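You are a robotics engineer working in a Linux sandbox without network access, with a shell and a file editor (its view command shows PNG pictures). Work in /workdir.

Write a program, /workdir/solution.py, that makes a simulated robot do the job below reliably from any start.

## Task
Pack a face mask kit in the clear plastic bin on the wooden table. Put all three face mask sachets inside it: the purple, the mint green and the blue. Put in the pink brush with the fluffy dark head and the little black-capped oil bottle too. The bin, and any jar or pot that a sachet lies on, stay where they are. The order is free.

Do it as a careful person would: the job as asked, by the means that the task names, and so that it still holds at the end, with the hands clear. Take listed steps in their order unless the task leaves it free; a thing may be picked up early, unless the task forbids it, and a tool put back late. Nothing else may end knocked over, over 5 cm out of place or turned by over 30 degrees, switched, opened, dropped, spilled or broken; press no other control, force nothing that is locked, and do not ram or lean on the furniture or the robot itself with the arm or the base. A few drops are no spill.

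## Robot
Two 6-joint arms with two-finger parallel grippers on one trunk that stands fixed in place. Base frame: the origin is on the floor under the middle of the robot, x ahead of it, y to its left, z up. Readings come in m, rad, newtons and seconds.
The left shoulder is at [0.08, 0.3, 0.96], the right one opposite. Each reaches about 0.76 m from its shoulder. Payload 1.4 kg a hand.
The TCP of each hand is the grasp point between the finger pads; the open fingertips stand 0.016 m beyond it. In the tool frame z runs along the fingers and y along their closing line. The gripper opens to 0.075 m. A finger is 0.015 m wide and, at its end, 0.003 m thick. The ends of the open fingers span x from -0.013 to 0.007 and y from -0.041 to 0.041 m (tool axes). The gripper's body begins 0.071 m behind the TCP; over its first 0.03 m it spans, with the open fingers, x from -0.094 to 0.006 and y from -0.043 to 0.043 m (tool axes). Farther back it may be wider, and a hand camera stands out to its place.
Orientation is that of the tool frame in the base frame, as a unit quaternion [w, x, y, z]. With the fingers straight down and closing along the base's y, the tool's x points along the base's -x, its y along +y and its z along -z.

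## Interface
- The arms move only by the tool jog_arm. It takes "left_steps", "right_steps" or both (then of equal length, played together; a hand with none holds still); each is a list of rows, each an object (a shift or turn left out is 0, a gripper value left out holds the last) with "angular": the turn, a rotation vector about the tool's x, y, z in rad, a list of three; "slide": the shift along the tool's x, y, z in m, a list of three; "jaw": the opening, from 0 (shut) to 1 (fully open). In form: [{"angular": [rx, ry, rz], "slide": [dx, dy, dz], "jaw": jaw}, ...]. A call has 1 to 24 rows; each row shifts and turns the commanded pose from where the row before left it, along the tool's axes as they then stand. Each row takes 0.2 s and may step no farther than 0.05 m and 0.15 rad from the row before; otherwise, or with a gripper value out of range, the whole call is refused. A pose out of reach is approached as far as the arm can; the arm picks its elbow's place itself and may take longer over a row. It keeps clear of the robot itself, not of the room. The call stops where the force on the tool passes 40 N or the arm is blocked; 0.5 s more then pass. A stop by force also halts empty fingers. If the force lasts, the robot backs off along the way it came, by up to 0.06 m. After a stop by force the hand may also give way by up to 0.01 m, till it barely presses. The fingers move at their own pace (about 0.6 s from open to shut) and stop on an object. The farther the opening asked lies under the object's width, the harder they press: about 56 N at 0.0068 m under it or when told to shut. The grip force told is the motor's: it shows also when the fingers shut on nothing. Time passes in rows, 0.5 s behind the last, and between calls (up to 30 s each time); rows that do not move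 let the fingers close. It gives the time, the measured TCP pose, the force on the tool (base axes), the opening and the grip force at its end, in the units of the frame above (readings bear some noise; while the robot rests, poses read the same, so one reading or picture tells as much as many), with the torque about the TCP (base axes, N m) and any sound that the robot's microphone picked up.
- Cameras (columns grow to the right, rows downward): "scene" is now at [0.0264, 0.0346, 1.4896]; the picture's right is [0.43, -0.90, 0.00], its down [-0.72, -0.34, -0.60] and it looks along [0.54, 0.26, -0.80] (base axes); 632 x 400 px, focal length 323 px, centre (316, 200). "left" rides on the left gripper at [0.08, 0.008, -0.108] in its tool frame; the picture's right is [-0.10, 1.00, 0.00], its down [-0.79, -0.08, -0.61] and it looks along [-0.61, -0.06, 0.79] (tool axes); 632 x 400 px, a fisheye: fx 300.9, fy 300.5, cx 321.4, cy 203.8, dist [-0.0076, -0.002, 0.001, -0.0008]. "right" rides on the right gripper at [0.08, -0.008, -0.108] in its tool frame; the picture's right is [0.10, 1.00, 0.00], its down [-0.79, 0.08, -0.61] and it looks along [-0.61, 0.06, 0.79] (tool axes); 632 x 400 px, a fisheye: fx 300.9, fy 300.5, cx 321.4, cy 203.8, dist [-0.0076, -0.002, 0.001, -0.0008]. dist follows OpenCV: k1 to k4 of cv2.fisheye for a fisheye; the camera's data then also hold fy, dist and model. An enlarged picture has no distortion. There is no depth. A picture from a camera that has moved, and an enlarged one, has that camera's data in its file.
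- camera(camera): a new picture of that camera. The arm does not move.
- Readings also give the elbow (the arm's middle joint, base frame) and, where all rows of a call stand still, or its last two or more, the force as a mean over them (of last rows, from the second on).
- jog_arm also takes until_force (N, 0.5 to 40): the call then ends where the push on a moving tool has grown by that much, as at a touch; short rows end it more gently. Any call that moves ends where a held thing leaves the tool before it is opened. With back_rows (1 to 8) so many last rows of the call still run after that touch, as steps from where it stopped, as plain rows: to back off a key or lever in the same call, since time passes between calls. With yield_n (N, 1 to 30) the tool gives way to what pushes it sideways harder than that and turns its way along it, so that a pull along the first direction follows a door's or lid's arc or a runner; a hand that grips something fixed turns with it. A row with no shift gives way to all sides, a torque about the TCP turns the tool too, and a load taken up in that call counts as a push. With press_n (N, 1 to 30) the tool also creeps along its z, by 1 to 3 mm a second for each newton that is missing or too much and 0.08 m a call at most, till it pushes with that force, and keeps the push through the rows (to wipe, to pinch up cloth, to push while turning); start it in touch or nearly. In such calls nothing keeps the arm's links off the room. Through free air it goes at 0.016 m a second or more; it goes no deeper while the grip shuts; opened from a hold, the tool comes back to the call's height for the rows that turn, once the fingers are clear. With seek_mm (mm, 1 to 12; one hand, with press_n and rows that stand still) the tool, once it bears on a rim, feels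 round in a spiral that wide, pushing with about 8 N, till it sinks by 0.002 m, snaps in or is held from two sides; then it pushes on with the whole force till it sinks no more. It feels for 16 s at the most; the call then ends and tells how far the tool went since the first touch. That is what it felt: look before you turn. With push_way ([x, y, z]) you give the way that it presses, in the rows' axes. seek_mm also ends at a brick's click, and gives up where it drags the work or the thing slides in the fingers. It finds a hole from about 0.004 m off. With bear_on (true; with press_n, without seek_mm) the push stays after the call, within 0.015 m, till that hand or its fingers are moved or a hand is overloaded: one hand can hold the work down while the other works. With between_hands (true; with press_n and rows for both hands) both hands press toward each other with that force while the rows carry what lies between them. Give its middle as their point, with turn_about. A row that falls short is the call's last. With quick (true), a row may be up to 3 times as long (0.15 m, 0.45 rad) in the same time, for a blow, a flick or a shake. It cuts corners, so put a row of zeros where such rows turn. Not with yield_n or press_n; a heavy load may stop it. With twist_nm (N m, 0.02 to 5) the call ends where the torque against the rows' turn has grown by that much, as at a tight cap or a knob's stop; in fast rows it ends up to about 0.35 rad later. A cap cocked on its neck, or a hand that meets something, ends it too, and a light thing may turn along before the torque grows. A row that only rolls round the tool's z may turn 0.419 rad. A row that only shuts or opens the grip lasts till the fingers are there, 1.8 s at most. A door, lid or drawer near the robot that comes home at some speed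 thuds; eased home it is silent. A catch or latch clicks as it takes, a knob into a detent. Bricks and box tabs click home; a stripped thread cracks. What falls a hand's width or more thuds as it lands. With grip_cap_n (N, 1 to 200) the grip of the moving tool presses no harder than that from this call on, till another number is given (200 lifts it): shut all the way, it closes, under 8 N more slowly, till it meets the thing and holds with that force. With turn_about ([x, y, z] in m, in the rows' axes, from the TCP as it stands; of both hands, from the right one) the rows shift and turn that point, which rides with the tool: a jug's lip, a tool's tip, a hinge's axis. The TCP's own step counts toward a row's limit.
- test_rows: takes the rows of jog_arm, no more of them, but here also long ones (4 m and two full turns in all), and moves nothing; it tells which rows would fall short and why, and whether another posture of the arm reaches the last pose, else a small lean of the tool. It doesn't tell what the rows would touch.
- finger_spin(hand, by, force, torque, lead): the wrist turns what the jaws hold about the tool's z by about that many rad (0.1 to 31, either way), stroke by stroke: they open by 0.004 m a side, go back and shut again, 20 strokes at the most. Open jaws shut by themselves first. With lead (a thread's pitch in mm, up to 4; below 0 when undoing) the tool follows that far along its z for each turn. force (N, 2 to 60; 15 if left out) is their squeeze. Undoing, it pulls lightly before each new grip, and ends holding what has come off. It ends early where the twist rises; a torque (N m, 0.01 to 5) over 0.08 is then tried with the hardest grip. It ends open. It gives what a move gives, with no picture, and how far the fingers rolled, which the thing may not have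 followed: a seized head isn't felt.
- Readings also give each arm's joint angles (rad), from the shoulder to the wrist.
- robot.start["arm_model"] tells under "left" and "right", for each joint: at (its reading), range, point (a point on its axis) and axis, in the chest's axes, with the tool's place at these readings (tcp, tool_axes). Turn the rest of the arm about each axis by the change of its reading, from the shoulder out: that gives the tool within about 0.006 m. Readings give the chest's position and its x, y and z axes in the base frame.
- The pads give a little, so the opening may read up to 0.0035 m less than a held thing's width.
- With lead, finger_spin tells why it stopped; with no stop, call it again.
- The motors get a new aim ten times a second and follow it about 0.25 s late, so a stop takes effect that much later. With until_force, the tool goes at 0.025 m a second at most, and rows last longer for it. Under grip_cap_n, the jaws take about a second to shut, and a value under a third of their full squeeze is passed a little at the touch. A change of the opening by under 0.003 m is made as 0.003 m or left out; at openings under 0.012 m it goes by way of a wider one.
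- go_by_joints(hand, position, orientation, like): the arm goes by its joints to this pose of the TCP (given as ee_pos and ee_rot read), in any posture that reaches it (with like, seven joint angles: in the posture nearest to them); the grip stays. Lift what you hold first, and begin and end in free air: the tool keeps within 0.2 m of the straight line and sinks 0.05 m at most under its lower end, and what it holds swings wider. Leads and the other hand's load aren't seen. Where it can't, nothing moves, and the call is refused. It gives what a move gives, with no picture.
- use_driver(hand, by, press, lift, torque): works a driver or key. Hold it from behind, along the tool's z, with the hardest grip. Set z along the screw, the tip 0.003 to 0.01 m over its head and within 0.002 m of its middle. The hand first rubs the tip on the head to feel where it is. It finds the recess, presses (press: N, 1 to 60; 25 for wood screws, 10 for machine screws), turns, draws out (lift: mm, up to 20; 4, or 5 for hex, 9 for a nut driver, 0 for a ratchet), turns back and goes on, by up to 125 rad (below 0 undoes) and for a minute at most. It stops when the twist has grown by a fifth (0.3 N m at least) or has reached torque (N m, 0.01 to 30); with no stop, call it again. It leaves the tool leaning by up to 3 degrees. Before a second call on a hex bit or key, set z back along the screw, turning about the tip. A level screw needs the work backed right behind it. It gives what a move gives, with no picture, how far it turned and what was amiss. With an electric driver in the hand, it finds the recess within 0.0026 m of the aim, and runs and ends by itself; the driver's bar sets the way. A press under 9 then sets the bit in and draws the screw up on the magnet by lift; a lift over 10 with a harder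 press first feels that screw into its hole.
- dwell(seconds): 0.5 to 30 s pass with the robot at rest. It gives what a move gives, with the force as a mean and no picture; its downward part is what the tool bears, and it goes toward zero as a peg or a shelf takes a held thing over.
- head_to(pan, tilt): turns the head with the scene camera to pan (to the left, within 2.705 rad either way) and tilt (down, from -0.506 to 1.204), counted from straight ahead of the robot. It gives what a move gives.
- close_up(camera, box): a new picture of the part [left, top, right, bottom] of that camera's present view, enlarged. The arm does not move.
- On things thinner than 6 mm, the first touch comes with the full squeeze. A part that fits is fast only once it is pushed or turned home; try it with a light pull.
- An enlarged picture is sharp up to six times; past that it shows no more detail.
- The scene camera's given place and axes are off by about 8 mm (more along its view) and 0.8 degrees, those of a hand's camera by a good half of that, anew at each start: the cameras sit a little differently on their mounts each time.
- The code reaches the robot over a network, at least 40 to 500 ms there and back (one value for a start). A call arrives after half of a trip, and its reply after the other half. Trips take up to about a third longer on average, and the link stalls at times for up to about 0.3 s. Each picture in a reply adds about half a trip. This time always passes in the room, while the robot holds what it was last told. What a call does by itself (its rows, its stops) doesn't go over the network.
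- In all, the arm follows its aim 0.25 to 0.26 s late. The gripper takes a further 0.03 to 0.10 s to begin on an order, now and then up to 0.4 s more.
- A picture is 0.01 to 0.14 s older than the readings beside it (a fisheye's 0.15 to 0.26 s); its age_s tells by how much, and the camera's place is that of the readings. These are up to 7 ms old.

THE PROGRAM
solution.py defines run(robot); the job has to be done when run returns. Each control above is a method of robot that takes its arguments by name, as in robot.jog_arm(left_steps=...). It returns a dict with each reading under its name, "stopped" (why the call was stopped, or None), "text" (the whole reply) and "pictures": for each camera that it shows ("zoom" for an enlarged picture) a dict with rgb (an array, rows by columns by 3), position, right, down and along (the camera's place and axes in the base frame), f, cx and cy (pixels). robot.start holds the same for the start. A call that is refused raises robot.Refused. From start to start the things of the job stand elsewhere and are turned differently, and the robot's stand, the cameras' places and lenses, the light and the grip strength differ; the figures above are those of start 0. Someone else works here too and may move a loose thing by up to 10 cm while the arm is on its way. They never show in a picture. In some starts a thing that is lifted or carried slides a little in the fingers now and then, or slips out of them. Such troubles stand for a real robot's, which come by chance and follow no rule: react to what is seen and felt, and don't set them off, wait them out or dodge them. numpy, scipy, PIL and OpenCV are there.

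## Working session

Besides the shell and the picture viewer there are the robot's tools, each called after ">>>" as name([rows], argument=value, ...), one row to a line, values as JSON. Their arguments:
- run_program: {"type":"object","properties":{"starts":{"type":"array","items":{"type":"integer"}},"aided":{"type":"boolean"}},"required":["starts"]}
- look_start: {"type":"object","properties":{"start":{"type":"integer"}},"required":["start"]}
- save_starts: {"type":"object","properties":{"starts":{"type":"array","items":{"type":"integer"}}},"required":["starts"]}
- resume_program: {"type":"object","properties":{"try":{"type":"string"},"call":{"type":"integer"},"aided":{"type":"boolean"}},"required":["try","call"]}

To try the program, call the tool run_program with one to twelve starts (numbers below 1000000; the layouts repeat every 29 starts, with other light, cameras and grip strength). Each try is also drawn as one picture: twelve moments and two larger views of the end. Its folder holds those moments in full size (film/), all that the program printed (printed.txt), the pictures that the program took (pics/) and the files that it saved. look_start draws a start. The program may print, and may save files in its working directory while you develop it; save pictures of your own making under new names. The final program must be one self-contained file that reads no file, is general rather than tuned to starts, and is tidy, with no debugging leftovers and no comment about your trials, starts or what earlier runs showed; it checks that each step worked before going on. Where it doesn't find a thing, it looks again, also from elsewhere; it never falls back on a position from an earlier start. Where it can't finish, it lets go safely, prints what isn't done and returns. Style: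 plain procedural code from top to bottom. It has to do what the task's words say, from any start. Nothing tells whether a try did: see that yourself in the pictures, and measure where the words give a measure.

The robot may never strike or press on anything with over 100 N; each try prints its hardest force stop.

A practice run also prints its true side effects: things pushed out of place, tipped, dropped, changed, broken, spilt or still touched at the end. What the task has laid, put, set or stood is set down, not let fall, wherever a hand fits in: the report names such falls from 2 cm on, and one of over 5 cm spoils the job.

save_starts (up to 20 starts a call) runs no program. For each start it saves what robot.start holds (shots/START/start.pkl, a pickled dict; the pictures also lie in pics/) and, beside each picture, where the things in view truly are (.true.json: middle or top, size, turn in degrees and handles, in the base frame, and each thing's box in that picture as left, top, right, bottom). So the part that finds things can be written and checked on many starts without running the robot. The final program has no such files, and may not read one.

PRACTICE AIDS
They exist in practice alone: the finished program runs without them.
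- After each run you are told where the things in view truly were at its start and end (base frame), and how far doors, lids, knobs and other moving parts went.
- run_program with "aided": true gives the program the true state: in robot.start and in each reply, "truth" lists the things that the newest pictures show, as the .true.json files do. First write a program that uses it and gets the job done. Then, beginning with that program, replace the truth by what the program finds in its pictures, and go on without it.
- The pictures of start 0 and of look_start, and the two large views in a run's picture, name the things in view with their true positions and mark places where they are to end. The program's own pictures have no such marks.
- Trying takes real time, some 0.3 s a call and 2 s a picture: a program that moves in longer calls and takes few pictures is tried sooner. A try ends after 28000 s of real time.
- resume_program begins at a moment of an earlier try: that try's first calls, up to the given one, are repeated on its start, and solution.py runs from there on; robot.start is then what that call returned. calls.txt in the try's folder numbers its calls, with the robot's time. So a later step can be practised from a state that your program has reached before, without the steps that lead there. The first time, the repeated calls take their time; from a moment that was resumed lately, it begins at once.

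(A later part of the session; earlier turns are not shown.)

```bash
cd /workdir; wc -l src/*.py; cat src/40_see.py
```

```text
   48 src/10_head.py
  205 src/20_geom.py
  119 src/30_move.py
  417 src/40_see.py
  127 src/45_solids_see.py
  108 src/50_plan.py
  125 src/60_solids.py
  122 src/65_survey.py
  214 src/70_job.py
 1485 total
# ---------------------------------------------------------------- cameras

# Colours as (log red/green, log blue/green).
TINTS = {"blue": np.array([-0.165, 0.23]), "mint": np.array([-0.18, 0.0]), "purple": np.array([0.125, 0.215])}
GREY = np.array([-0.06, 0.01])
WOOD = np.array([0.053, -0.285])
PINK = np.array([0.34, 0.18])
SACHET_EDGE, SACHET_NORMAL = outline(*SACHET_HALF, 0.012)


def project(cam, points):
    d = points - cam["position"]
    x, y, z = d @ cam["right"], d @ cam["down"], d @ cam["along"]
    if "dist" in cam:
        r = np.hypot(x, y) + 1e-9
        angle = np.arctan2(r, z)
        scale = angle * np.polyval(np.r_[cam["dist"][::-1], 1], angle ** 2) / r
    else:
        scale = 1 / np.maximum(z, 1e-3)
    return np.stack([cam["cx"] + cam["f"] * x * scale, cam["cy"] + cam.get("fy", cam["f"]) * y * scale], -1)


def rays(cam, pixels):
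    x = (pixels[..., 0] - cam["cx"]) / cam["f"]
    y = (pixels[..., 1] - cam["cy"]) / cam.get("fy", cam["f"])
    z = np.ones_like(x)
    if "dist" in cam:
        angle = r = np.hypot(x, y) + 1e-9
        for _ in range(4):
            angle = r / np.polyval(np.r_[cam["dist"][::-1], 1], angle ** 2)
        x, y, z = x * np.sin(angle) / r, y * np.sin(angle) / r, np.cos(angle)
    d = np.stack([x, y, z], -1) @ np.array([cam["right"], cam["down"], cam["along"]])
    return d / np.linalg.norm(d, axis=-1, keepdims=True)


def on_plane(cam, pixels, z):
    d = rays(cam, np.asarray(pixels, float))
    return cam["position"] + d * ((z - cam["position"][2]) / np.minimum(d[..., 2], -1e-3))[..., None]


def read_at(image, pixels):
    flat = pixels.reshape(-1 if pixels.ndim > 2 else 1, pixels.shape[-2], 2).astype(np.float32)
    return cv2.remap(image, flat[..., 0], flat[..., 1], cv2.INTER_LINEAR).reshape(pixels.shape[:-1] + image.shape[2:])


def shifted(cam, shift, turn, about):
    return dict(cam, position=about + shift + turn @ (cam["position"] - about),
                **{axis: turn @ cam[axis] for axis in ("right", "down", "along")})


def remounted(cam, fix):
    """The camera moved by a shift and a turn that are given in its own axes."""
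    axes = np.column_stack([cam["right"], cam["down"], cam["along"]])
    return shifted(cam, axes @ fix[:3], rot(axes @ fix[3:]), cam["position"])


def arm_corrected(hand, cam, q, fix):
    """A hand camera where it really is: fix holds joint offsets, a shift and the mount's error."""
    (p0, p1), (a, b) = chain(hand, np.array([q, q + fix[:6]]))[:2]
    return shifted(remounted(cam, fix[9:]), p1 - p0 + fix[6:9], b @ a.T, p0)


def colour_cast(tints):
    """The shift of colours that best explains a wide picture's grey room and wooden table."""
    edges = np.arange(-0.35, 0.351, 0.005), np.arange(-0.22, 0.221, 0.005)
    votes = sum(weight * np.sqrt(cv2.GaussianBlur(np.histogram2d(*(tints - colour).T, edges)[0], (0, 0), 6))
                for colour, weight in ((GREY, 1.0), (WOOD, 0.7)))
    return np.array([edge[i] + 0.0025 for edge, i in zip(edges, np.unravel_index(votes.argmax(), votes.shape))])


def developed(picture, camera):
    """A picture with its brightness and its colours, freed of the camera's cast."""
    cam = dict(picture)
    logs = np.log(cv2.GaussianBlur(cam["rgb"].astype(np.float32), (0, 0), 1.2) + 1)
    tint = logs[..., [0, 2]] - logs[..., 1:2]
    cam["light"] = np.exp(logs).mean(2)
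    if camera not in S["cast"]:
        S["cast"][camera] = colour_cast(tint[cam["light"] > 30])
    cam["tint"] = (tint - S["cast"][camera]).astype(np.float32)
    cam["free"] = np.ones(cam["light"].shape, np.uint8)
    return cam


def aim_head(point):
    d = np.asarray(point) - [0.0, 0.0, 1.49]
    tilt = np.clip(np.arctan2(-d[2], np.hypot(d[0], d[1])), 0.3, 1.15)
    S["robot"].head_to(pan=float(np.arctan2(d[1], d[0])), tilt=float(tilt))
    S["view"] = developed(S["robot"].camera(camera="scene")["pictures"]["scene"], "scene")


def zoom(point, half, raw=False):
    """An enlarged head picture that reaches half (m) above and below a point."""
    for turned in (False, True):
        view = S["view"]
        height, width = view["light"].shape
        u, v = project(view, np.asarray(point))
        b = max(half * view["f"] / max((point - view["position"]) @ view["along"], 0.2), height / 12)
        a = b * width / height
        if turned or (0.8 * b < u < width - 0.8 * b and 0.8 * b < v < height - 0.8 * b):
            break
        aim_head(point)
    a, b = min(a, width / 2), min(b, height / 2)
    u, v = np.clip(u, a, width - a), np.clip(v, b, height - b)
    box = [int(u - a), int(v - b), int(u + a), int(v + b)]
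    cam = developed(S["robot"].close_up(camera="scene", box=box)["pictures"]["zoom"], "scene")
    return cam if raw else remounted(cam, S["head_fix"])


def hand_picture(hand, raw=False):
    """A picture of the hand's camera at rest, with the gripper and the lens's rim masked."""
    S["reading"] = S["robot"].dwell(seconds=0.5)
    cam = developed(S["robot"].camera(camera=hand)["pictures"][hand], hand)
    tcp, axes = chain(hand, joints(hand))[:2]
    spheres = hand_spheres(gap_of(hand))
    for side in (1, -1):
        finger = spheres[(spheres[:, 3] == 0) & (side * spheres[:, 1] > 0), :3]
        inner = finger * [1, 0, 1] + [0, side * gap_of(hand) / 2, 0]
        pixels = project(cam, tcp + np.vstack([finger, inner]) @ axes.T)
        cv2.fillConvexPoly(cam["free"], cv2.convexHull(pixels.astype(np.int32)), 0)
    body = np.array(list(itertools.product((0.007, -0.1), (-0.05, 0.0, 0.05), (-0.068, -0.1))))
    cv2.fillConvexPoly(cam["free"], cv2.convexHull(project(cam, tcp + body @ axes.T).astype(np.int32)), 0)
    v, u = np.indices(cam["free"].shape)
    cam["free"][rays(cam, np.dstack([u, v])) @ cam["along"] < 0.5] = 0
    cam["free"] = cv2.erode(cam["free"], np.ones((25, 25), np.uint8))
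    return cam if raw else arm_corrected(hand, cam, joints(hand), S["arm_fix"][hand])


def blobs(mask, least=20):
    """The pixel lists of a mask's connected parts, the largest first."""
    count, labels, stats, _ = cv2.connectedComponentsWithStats(mask.astype(np.uint8))
    order = sorted(range(1, count), key=lambda i: -stats[i, cv2.CC_STAT_AREA])
    return [np.argwhere(labels == i)[:, ::-1] for i in order[:40] if stats[i, cv2.CC_STAT_AREA] >= least]


def opened(mask, size=3):
    return cv2.morphologyEx(mask.astype(np.uint8), cv2.MORPH_OPEN, np.ones((size, size), np.uint8))


def in_reach(point):
    return 0.2 < point[0] < 0.95 and min(np.linalg.norm((point - shoulder(hand))[:2]) for hand in SIDE) < 0.85


# ---------------------------------------------------------------- seeing sachets

def colour_map(cam, name):
    """From 0 to 1: how much more a pixel looks like this sachet than like anything else."""
    others = [tint for key, tint in TINTS.items() if key != name] + [GREY, WOOD, (GREY + WOOD) / 2, PINK]
    own = np.linalg.norm(cam["tint"] - TINTS[name], axis=2)
    other = np.min([np.linalg.norm(cam["tint"] - tint, axis=2) for tint in others], 0)
    value = np.clip(0.5 + (other - own) / 0.08, 0, 1) * np.clip((0.25 - own) / 0.05, 0, 1)
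    return (value * (cam["light"] > 20)).astype(np.float32)


def sachet_edges(cam, inside, sachet, reach):
    """Look for the sachet's edge across its expected outline: indices, pixels found, normals."""
    expected = project(cam, placed(SACHET_EDGE, *sachet))
    along = project(cam, placed(SACHET_EDGE + 0.002 * SACHET_NORMAL[:, ::-1] * [1, -1], *sachet)) - expected
    along /= np.linalg.norm(along, axis=1, keepdims=True) + 1e-9
    normal = along[:, ::-1] * [1, -1]
    outward = project(cam, placed(SACHET_EDGE + 0.002 * SACHET_NORMAL, *sachet)) - expected
    normal *= np.sign((normal * outward).sum(1))[:, None]
    steps = np.arange(-reach - 4, reach + 4.1, 0.5)
    across = expected[:, None] + steps[:, None] * normal[:, None]
    colour, within = [np.mean([read_at(image, across + k * along[:, None]) for k in range(-2, 3)], 0)
                      for image in (cam["rgb"].astype(np.float32), inside)]
    slope = np.linalg.norm(cv2.filter2D(colour, -1, np.float32([[-1, -2, -3, -3, -2, 0, 2, 3, 3, 2, 1]])), axis=2)
    leaving = within[:, 1:-15] - within[:, 15:-1]
    rows = np.arange(len(expected))
    j = (slope[:, 8:-8] * np.clip(leaving, 0, 1)).argmax(1)
    good = leaving[rows, j] > 0.35
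    j += 8
    for _ in range(3):
        j += np.argmax([slope[rows, j - 1], slope[rows, j], slope[rows, j + 1]], 0) - 1
    a, b, c = slope[rows, j - 1], slope[rows, j], slope[rows, j + 1]
    offset = steps[j] + 0.5 * np.clip(0.5 * (a - c) / np.minimum(a - 2 * b + c, -1e-6), -1, 1)
    found = expected + offset[:, None] * normal
    good &= read_at(cv2.erode(cam["free"], np.ones((9, 9), np.uint8), borderValue=0), found) > 0
    return np.flatnonzero(good), found[good], normal[good]


def edge_misfit(cam, sachet, edges):
    index, found, normal = edges
    return ((project(cam, placed(SACHET_EDGE[index], *sachet)) - found) * normal).sum(1)


def fit_sachet(cam, name, guess, height_play):
    """Fit the sachet's outline: (x, y, yaw, z), the share of the outline that fits, the edges."""
    inside = colour_map(cam, name)
    pose, play = np.array(guess, float), np.array([0.05, 0.05, 0.5, height_play])
    for reach in (20, 8, 3, 2):
        edges = sachet_edges(cam, inside, pose, reach)
        fit = least_squares(lambda p: np.r_[edge_misfit(cam, p, edges), (p - guess) / play], pose,
                            loss="soft_l1" if reach > 8 else "cauchy", f_scale=max(reach / 4, 0.7),
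                            x_scale=[0.01, 0.01, 0.1, min(height_play, 0.01)])
        pose = fit.x
    return pose, (np.abs(fit.fun[:-4]) < 1.5).sum() / len(SACHET_EDGE), edges


def sachet_guesses(cam, name, z):
    """Rough poses of the patches in this sachet's colour, the likeliest first."""
    guesses = []
    mask = cv2.morphologyEx(opened(colour_map(cam, name) * cam["free"] > 0.5), cv2.MORPH_CLOSE, np.ones((5, 5)))
    for pixels in blobs(mask, 60):
        points = on_plane(cam, pixels, z)
        (x, y), (a, b), angle = cv2.minAreaRect(points[:, :2].astype(np.float32))
        misfit = abs(np.log((max(a, b) + 1e-6) / 0.158)) + abs(np.log((min(a, b) + 1e-6) / 0.115))
        if misfit < 1.2 and in_reach(np.array([x, y, z])):
            guesses.append((misfit, np.array([x, y, np.radians(angle + 90 * (b > a)), z])))
    return [pose for _, pose in sorted(guesses, key=lambda guess: guess[0])]


def find_sachet(name, cam, raw=False):
    """Find a sachet in a wide picture and measure it in an enlarged one: pose, picture, edges."""
    z = np.mean(SACHET_HEIGHTS)
    for rough in sachet_guesses(cam, name, z)[:3]:
        close = zoom(rough[[0, 1, 3]], 0.11, raw)
        for guess in sachet_guesses(close, name, z)[:1]:
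            pose, share, edges = fit_sachet(close, name, guess, 0.1)
            if share > 0.6 and TABLE - 0.04 < pose[3] < TABLE + 0.15:
                return pose, close, edges
    return None


# ---------------------------------------------------------------- calibration

def calibrate_head(sightings):
    """Fit the head camera's mount and the sachets' poses to the sachets' known size and heights."""
    start = np.array([pose for pose, _, _ in sightings.values()])
    spread = np.array([0.005, 0.005, 0.008, 0.01, 0.01, 0.01])

    def fit(poses, height_play):
        def misfit(x):
            now = x[6:].reshape(-1, 4)
            parts = [edge_misfit(remounted(cam, x[:6]), pose, edges)
                     for pose, (_, cam, edges) in zip(now, sightings.values())]
            return np.concatenate(parts + [0.3 * x[:6] / spread, (now[:, 3] - poses[:, 3]) / height_play])
        return least_squares(misfit, np.r_[np.zeros(6), poses.ravel()], loss="soft_l1", f_scale=0.5, x_scale=0.01).x

    poses = fit(start, 1.0)[6:].reshape(-1, 4)
    levels = np.array(SACHET_HEIGHTS + (TABLE + SACHET_THICK / 2,))
    common = min(np.arange(-0.03, 0.03, 0.001),
                 key=lambda dz: np.abs(poses[:, 3:] + dz - levels).min(1).sum() + 0.3 * abs(dz))
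    poses[:, 3] = levels[np.abs(poses[:, 3:] + common - levels).argmin(1)]
    x = fit(poses, 1e-5)
    S["head_fix"] = x[:6]
    for name, pose in zip(sightings, x[6:].reshape(-1, 4)):
        S["things"][name] = pose
        if pose[3] > TABLE + 0.02:
            S["things"][name + " support"] = pose[[0, 1, 3]] - 0.003 * UP


def match_sachets(hand, raw):
    """Match the known sachets' outlines in a hand picture whose camera may be degrees off."""
    cam = arm_corrected(hand, raw, joints(hand), S["arm_fix"][hand])
    tcp = tool(hand)[0]
    sachets = {name: S["things"][name] for name in TINTS if name in S["things"]}
    maps = {name: colour_map(cam, name) * cam["free"] for name in sachets}

    def moved(x):
        return shifted(cam, x[:3], rot(x[3:]), tcp)

    def overlap(x):
        trial = moved(x)
        return sum(read_at(maps[name], project(trial, placed(SACHET_EDGE + d * SACHET_NORMAL, *pose))).sum() * sign
                   for name, pose in sachets.items() for d, sign in ((-0.006, 1), (-0.02, 1), (0.006, -1)))

    turns = np.arange(-0.15, 0.151, 0.015)
    x = max((np.r_[0, 0, 0, a * cam["right"] + b * cam["down"]] for a in turns for b in turns), key=overlap)
    for reach in (12, 6, 3, 2):
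        seen = [(pose, sachet_edges(moved(x), maps[name], pose, reach)) for name, pose in sachets.items()]
        seen = [(pose, edges) for pose, edges in seen if len(edges[0]) > 25]
        if not seen:
            break
        x = least_squares(lambda x: np.concatenate([edge_misfit(moved(x), *pair) for pair in seen]
                                                   + [x[:3] / 0.03, x[3:] / 0.15]),
                          x, loss="cauchy", f_scale=max(reach / 4, 0.7), x_scale=[0.01] * 3 + [0.05] * 3).x
    return seen


def fit_arm(hand):
    """Fit joint offsets, shift and camera mount to all of this arm's views; gives the median misfit."""
    spread = np.array([0.02, 0.03, 0.03, 0.08, 0.04, 0.05] + [0.02] * 3 + [0.003, 0.003, 0.005] + [0.006] * 3)

    def misfit(x):
        parts = [x]
        for raw, q, seen in S["views"][hand]:
            cam = arm_corrected(hand, raw, q, x * spread)
            parts += [edge_misfit(cam, *pair)[::3] for pair in seen]
        return np.concatenate(parts)

    x = least_squares(misfit, S["arm_fix"][hand] / spread, loss="soft_l1", f_scale=2.0, max_nfev=15).x
    fit = least_squares(misfit, x, loss="cauchy", f_scale=1.5, max_nfev=15)
    S["arm_fix"][hand] = fit.x * spread
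    return np.median(np.abs(fit.fun[len(spread):]))


def viewing_postures(hand, count, rng):
    """Joint readings, as unlike each other as can be, from which the hand camera sees a sachet."""
    targets = np.array([S["things"][name][[0, 1, 3]] for name in TINTS if name in S["things"]])
    n = 4000
    axes = rot(rng.uniform(-1.3, 1.3, (n, 1)) * UP) @ rot(rng.uniform(1.85, np.pi, (n, 1)) * [0, 1, 0]) \
        @ rot(rng.uniform(-np.pi, np.pi, (n, 1)) * UP)
    look = np.einsum("nij,nj->ni", axes, np.column_stack([np.full(n, -0.28), rng.uniform(-0.4, 0.4, n), np.ones(n)]))
    look /= np.linalg.norm(look, axis=1, keepdims=True)
    tcp = targets[rng.integers(len(targets), size=n)] - look * rng.uniform(0.23, 0.3, (n, 1)) - axes @ [0.08, 0, -0.108]
    q, margin = solve(hand, tcp, axes)
    spheres = hand_spheres(FULL_GAP)
    lowest = (tcp[:, 2:] + axes[:, 2] @ spheres[:, :3].T - spheres[:, 3]).min(1)
    q = q[(margin > 0.12) & (look[:, 2] < -0.55) & (lowest > SACHET_HEIGHTS[1] + 0.04) & (tcp[:, 2] < 1.08)]
    chosen = []
    for _ in range(min(count, len(q))):
        apart = np.min([np.linalg.norm((q - other) * [1.5, 1.5, 1, 1, 1, 0.5], axis=1)
                        for other in chosen or [q.mean(0)]], 0)
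        chosen.append(q[apart.argmax()])
    return chosen


def calibrate_arm(hand):
    """Look at the sachets from many postures until the arm's errors are known."""
    rng = np.random.default_rng(0)
    for count in (8, 5, 5):
        postures = viewing_postures(hand, count, rng)
        while postures:
            nearest = np.argmin([np.abs(q - joints(hand)).max() for q in postures])
            swing(hand, postures.pop(nearest), room=0.04)
            raw = hand_picture(hand, raw=True)
            seen = match_sachets(hand, raw)
            if seen:
                S["views"][hand].append((raw, joints(hand), seen))
        if len(S["views"][hand]) >= 6 and fit_arm(hand) < 1.2:
            return
    raise Failed(f"the {hand} arm could not be calibrated")


# ---------------------------------------------------------------- seeing the bin

def ridge_maps(cam):
    """Second derivatives of the picture, scaled so that the bin's thin dark lines stand out."""
    red = cam["rgb"][..., 0].astype(np.float32)
    sigma = max(0.9, 0.0016 * cam["f"] / 0.8)
    smooth = cv2.GaussianBlur(red, (0, 0), sigma) / (cv2.GaussianBlur(red, (0, 0), 8 * sigma) + 5)
    return np.dstack([cv2.Sobel(smooth, -1, *order, ksize=3) * sigma ** 2 / 4 for order in ((2, 0), (1, 1), (0, 2))])


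def plane_ridges(cam, maps, points):
    """At points of a level plane: quadratic forms that give the curvature across a line of any heading."""
    pixels = project(cam, points)
    (xu, xv), (yu, yv) = [np.moveaxis(project(cam, points + d) - pixels, -1, 0) for d in 0.002 * np.eye(3)[:2]]
    uu, uv, vv = np.moveaxis(read_at(maps, pixels), -1, 0)
    pairs = ((xu, xv, xu, xv), (xu, xv, yu, yv), (yu, yv, yu, yv))
    curve = [uu * av * bv - uv * (au * bv + av * bu) + vv * au * bu for au, av, bu, bv in pairs]
    return np.float32(curve), np.float32([au * bu + av * bv for au, av, bu, bv in pairs])


def line_strength(curve, metric, yaw):
    """From -1 to 1: how much of a dark line runs through each point in this heading."""
    mix = np.float32([np.cos(yaw) ** 2, np.sin(2 * yaw), np.sin(yaw) ** 2])
    return np.tanh(np.tensordot(mix, curve, 1) / (0.03 * np.tensordot(mix, metric, 1) + 1e-9))


def bin_sides(cam, maps, pose):
    """The line strength on each of the rim's and the foot's four sides."""
    strengths = []
    for shape, z in ((BIN_RIM, BIN_TOP - 0.001), (BIN_FOOT, TABLE + 0.0015)):
        points, normals = outline(*shape, 0.004)
        forms = plane_ridges(cam, maps, placed(points, *pose, z))
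        lines = line_strength(*forms, pose[2]), line_strength(*forms, pose[2] + np.pi / 2)
        strengths += [lines[side[1] == 0][(normals == side).all(1)].mean() for side in ((1, 0), (0, 1), (-1, 0), (0, -1))]
    return np.array(strengths)


def search_bin(cam, middle, radius, yaws):
    """The best fit of the bin's rim and foot round a place: pose and the strength of its rim."""
    maps, step = ridge_maps(cam), 0.002
    cells = np.arange(-radius - 0.11, radius + 0.11, step)
    grid = np.dstack(np.meshgrid(cells, cells))
    levels = []
    for shape, z, weight in ((BIN_RIM, BIN_TOP - 0.001, 1), (BIN_FOOT, TABLE + 0.0015, 0.5)):
        levels.append((shape, weight, *plane_ridges(cam, maps, placed(grid, middle[0], middle[1], 0, z))))
    found = []
    for yaw in yaws:
        score = 0
        turned = (placed(grid, -cells[0], -cells[0], yaw, 0)[..., :2] / step).astype(np.float32)
        for (half_x, half_y, corner), weight, curve, metric in levels:
            for axis, (half, length) in enumerate(((half_y, half_x), (half_x, half_y))):
                line = read_at(line_strength(curve, metric, yaw + axis * np.pi / 2), turned)
                size = 2 * int((length - corner) / step) + 1
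                line = cv2.blur(cv2.dilate(line, np.ones((1, 2) if axis else (2, 1))), (1, size) if axis else (size, 1))
                a, b = [np.roll(line, sign * round(half / step), axis) for sign in (1, -1)]
                score = score + weight * (a + b + 2 * np.minimum(a, b))
        score[np.hypot(grid[..., 0], grid[..., 1]) > radius] = -9
        best = np.unravel_index(score.argmax(), score.shape)
        found.append((score[best], np.r_[placed(grid[best], middle[0], middle[1], yaw, 0)[:2], yaw]))
    results = []
    for _, pose in sorted(found, key=lambda pair: -pair[0])[:3]:
        fit = minimize(lambda p: -bin_sides(cam, maps, p) @ ([1] * 4 + [0.5] * 4), pose, method="Nelder-Mead",
                       options={"initial_simplex": pose + np.vstack([np.zeros(3), np.diag([0.002, 0.002, 0.02])]),
                                "xatol": 2e-4, "fatol": 1e-3})
        results.append((fit.fun, fit.x))
    pose = min(results, key=lambda pair: pair[0])[1]
    return pose, np.sort(bin_sides(cam, maps, pose)[:4])


def find_bin(cam):
    """Find the bin in a wide picture and measure it in an enlarged one."""
    middle = on_plane(cam, np.array(cam["light"].shape[::-1]) / 2, BIN_TOP)
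    rough = search_bin(cam, middle, 0.36, np.radians(np.arange(0, 180, 3)))[0]
    return measure_bin(rough)


def measure_bin(rough):
    """The bin's pose and the enlarged picture that shows it, if it is near this rough pose."""
    close = zoom(np.r_[rough[:2], TABLE + 0.04], 0.15)
    pose, sides = search_bin(close, rough, 0.03, rough[2] + np.radians(np.arange(-12, 13, 2)))
    return (pose, close) if sides[1] > 0.55 else None
```

```bash
cd /workdir; cat src/10_head.py; cat src/65_survey.py; cat t34.py
```

```text
"""Pack three face mask sachets, a brush and an oil bottle into the clear bin.

The head camera and both arms are first calibrated on the sachets, whose size is known.
Each sachet is pinched by an overhanging end and draped into the bin. The bottle goes
into a corner after the first one, as its weight would crumple a stack of them, and the
brush is laid on top.
"""
import itertools

import cv2
import numpy as np
from scipy.optimize import least_squares, minimize
from scipy.spatial.transform import Rotation

# The things of the job, in the order of packing, and their measures (m).
KIT = {"blue": "blue sachet", "bottle": "oil bottle", "mint": "mint green sachet",
       "purple": "purple sachet", "brush": "brush"}
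TABLE = 0.8
SACHET_HALF = (0.079, 0.0575)
SACHET_THICK = 0.005
SACHET_HEIGHTS = (0.856, 0.898)          # lying on a jar, on the pot
SUPPORT_RADIUS = 0.037
BIN_RIM = (0.1012, 0.0718, 0.023)        # half length, half width, corner radius
BIN_FOOT = (0.0942, 0.0638, 0.016)
BIN_TOP = 0.875
BIN_FLOOR = 0.803
BRUSH_HALF = 0.0865
BOTTLE_RADIUS = 0.016
BOTTLE_HEIGHT = 0.083

# The arms (m, rad).
SIDE = {"left": 1.0, "right": -1.0}
LIMITS = np.array([[-2.583, 3.019], [-1.536, 2.059], [0.42, 3.054],
                   [-1.536, 1.536], [0.035, 3.107], [-2.059, 2.059]])
UPPER_ARM, FOREARM, ELBOW_BEND, WRIST, TOOL_Z, TOOL_X = 0.2639, 0.2523, 0.2404, 0.074, 0.1663, 0.0439
PARK = {"left": np.array([-1.3, -0.3, 2.0, 0.6, 1.57, 0.0]),
        "right": np.array([-0.5, -0.3, 2.0, 0.6, 1.57, 0.0])}
FULL_GAP = 0.075
UP = np.array([0.0, 0.0, 1.0])

# What is known of the robot and the table while the job runs.
S = {}


class Failed(Exception):
    """A step did not work."""


# ---------------------------------------------------------------- looking for the things

LOOKOUTS = ([0.5, 0.18], [0.52, 0.5], [0.52, -0.2], [0.35, 0.15], [0.75, 0.2])


def in_bin(point, margin=0.0):
    return rect_distance(*local(point, *S["things"]["bin"]), *BIN_RIM) < margin


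def first_look():
    """Find the sachets, turning the head about if need be, and calibrate the head camera on them."""
    sightings = {}
    for spot in LOOKOUTS:
        aim_head(np.r_[spot, TABLE])
        view = S["view"]
        for name in TINTS:
            found = None if name in sightings else find_sachet(name, view, raw=True)
            if found:
                sightings[name] = found
        if len(sightings) == len(TINTS):
            break
    if not sightings:
        raise Failed("no sachet was found")
    calibrate_head(sightings)


def place_sachet(name, view):
    """Note where a sachet lies in this view, and on what."""
    if name in S["taken"] and floor_change(S["taken"].pop(name), (S["things"]["bin"], S["bin view"])) > 0.3:
        S["packed"].add(name)
        return True
    if name in S["things"]:
        pose, share, _ = fit_sachet(view, name, S["things"][name], 1e-4)
        if share > 0.6 and np.linalg.norm((pose - S["things"][name])[:2]) < 0.005:
            return True
    found = find_sachet(name, view)
    if found is None:
        return False
    rough, close, _ = found
    height = min(SACHET_HEIGHTS + (TABLE + SACHET_THICK / 2,), key=lambda z: abs(z - rough[3]))
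    x, y, _ = on_plane(close, project(close, rough[[0, 1, 3]]), height)
    S["things"][name] = pose = fit_sachet(close, name, np.array([x, y, rough[2], height]), 1e-4)[0]
    support = S["things"].get(name + " support")
    if pose[3] > TABLE + 0.02 and (support is None or np.linalg.norm(support[:2] - pose[:2]) > 0.03):
        S["things"][name + " support"] = pose[[0, 1, 3]] - 0.003 * UP
    return True


def place_solid(name, view):
    """Note where the brush or the bottle is, on the table or in the bin."""
    score, pose = see_on_table(view, name)
    if 0.5 < score < 0.88:
        score, pose = see_on_table(zoom(pose[0], 0.12), name)
    outside = score > 0.75 and not in_bin(pose[0], 0.06 * (name in S["packed"]))
    if name in S["taken"] and name not in S["packed"]:
        bin_score, bin_pose = see_in_bin(S["bin view"], name)
        if bin_score > (score - 0.15 if outside else 0.6):
            S["things"][name] = bin_pose
            S["packed"].add(name)
            return True
    if outside:
        S["things"][name] = pose
        S["packed"].discard(name)
    return outside or name in S["packed"]


def place_bin(view):
    """Note where the bin is, and keep a close picture of it."""
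    found = measure_bin(S["things"]["bin"]) if "bin" in S["things"] else None
    found = found or find_bin(view)
    if found:
        for name in S["packed"] & S["things"].keys():
            middle, axis = S["things"][name]
            S["things"][name] = middle + (found[0] - S["things"]["bin"]) * [1, 1, 0], axis
        S["things"]["bin"], S["bin view"] = found
    return bool(found)


def survey(names):
    """Look with the head camera where the bin and these things are now; gives those that were not found."""
    missing = ["bin"] + list(names)
    for i, spot in enumerate(LOOKOUTS):
        if i or S.get("turned"):
            aim_head(np.r_[spot, TABLE])
        S["turned"] = i > 0
        view = zoom(np.r_[spot, TABLE], 0.28)
        if "bin" in missing and not place_bin(view):
            continue
        missing = [name for name in missing if name != "bin"
                   and not (place_sachet if name in TINTS else place_solid)(name, view)]
        if not missing:
            break
    if "bin" in missing:
        raise Failed("the bin was not found")
    for name in missing:
        S["things"].pop(name, None)
    return missing


def floor_change(before, after):
    """The share of the bin's floor whose colour differs between two (pose, picture) pairs of the bin."""
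    grid = np.dstack(np.meshgrid(np.linspace(-0.06, 0.06, 25), np.linspace(-0.04, 0.04, 17)))
    first, second = [read_at(cv2.blur(cam["tint"], (5, 5)), project(cam, placed(grid, *pose, stack_top())))
                     for pose, cam in (before, after)]
    return (np.linalg.norm(first - second, axis=2) > 0.09).mean()


def still_there(name, place, seen):
    """Fail on a thing that is not seen at its place, unless a full look has confirmed that place since the last doubt."""
    if not seen and np.linalg.norm(S["doubted"].pop(name, np.inf) - place[:2]) > 0.005:
        S["doubted"][name] = place[:2]
        raise Failed(f"the {KIT.get(name, name)} is not seen where it was")
    return seen


def check_bin():
    """Check that the bin's lines, lengthwise and crosswise, still show where they were; an arm may hide some."""
    pose = S["things"]["bin"]
    close = zoom(np.r_[pose[:2], TABLE + 0.04], 0.15)
    sides = bin_sides(close, ridge_maps(close), pose)
    still_there("bin", pose, min(sides[0::2].max(), sides[1::2].max()) > 0.4)

import glob,sys,pickle,json,re
for f in sorted(glob.glob('src/*.py')): exec(open(f).read())
from t12 import pics
def load(run,n,P,St):
    f=P[n][0]; j=json.load(open(f[:-4]+'.json')); 
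    cam={k:(np.array(v) if isinstance(v,list) else v) for k,v in j.items()}
    cam['rgb']=cv2.imread(f)[...,::-1].copy(); S.update(St)
    return remounted(developed(cam,'scene'),St['head_fix'])
def cases(runs):
    for run in runs:
        T0,L,St=pickle.load(open(f'runs/{run}/log.pkl','rb')); P=pics(run)
        bins={int(m[1]):np.array(m[2].split(),float) for m in re.finditer(r"#(\d+) search_bin \[\] \(\[([^\]]*)\]",open(f'runs/{run}/log.txt').read())}
        prev=None
        for n in sorted(P):
            if 'measure_bin' in P[n][1] and 'zoom' in P[n][0] and n in bins:
                yield run,n,load(run,n,P,St),prev,bins[n]; prev=bins[n]
if __name__=='__main__':
    ims=[]
    for run,n,cam,prev,got in cases(['025_start8990','025_start8997','025_start9009','025_start9017','024_start8700','025_start9013']):
        if prev is not None and np.linalg.norm((prev-got)[:2])>0.005 and len(ims)<9:
            maps=ridge_maps(cam); np.set_printoptions(precision=2,suppress=True)
            print(run,n,bin_sides(cam,maps,prev),bin_sides(cam,maps,got))
            im=cv2.resize(cam['rgb'][...,::-1],None,fx=1,fy=1); im=np.clip(im*min(2.0,190/np.percentile(im,95)),0,255).astype(np.uint8).copy()
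            for pose,col in((prev,(0,255,0)),(got,(0,0,255))):
                for shape,z in((BIN_RIM,BIN_TOP-0.001),(BIN_FOOT,TABLE+0.0015)):
                    for p in project(cam,placed(outline(*shape,0.01)[0],*pose,z)): cv2.circle(im,tuple(np.round(p).astype(int)),1,col,-1)
            im=cv2.resize(im,(632,400))[:,116:516].copy(); cv2.putText(im,f'{run[-4:]} #{n}',(4,16),0,0.55,(0,255,255),2); ims.append(cv2.resize(im,(520,520)))
    while len(ims)%3: ims.append(ims[0]*0)
    cv2.imwrite('m.png',np.vstack([np.hstack(ims[i:i+3]) for i in range(0,len(ims),3)]))
```

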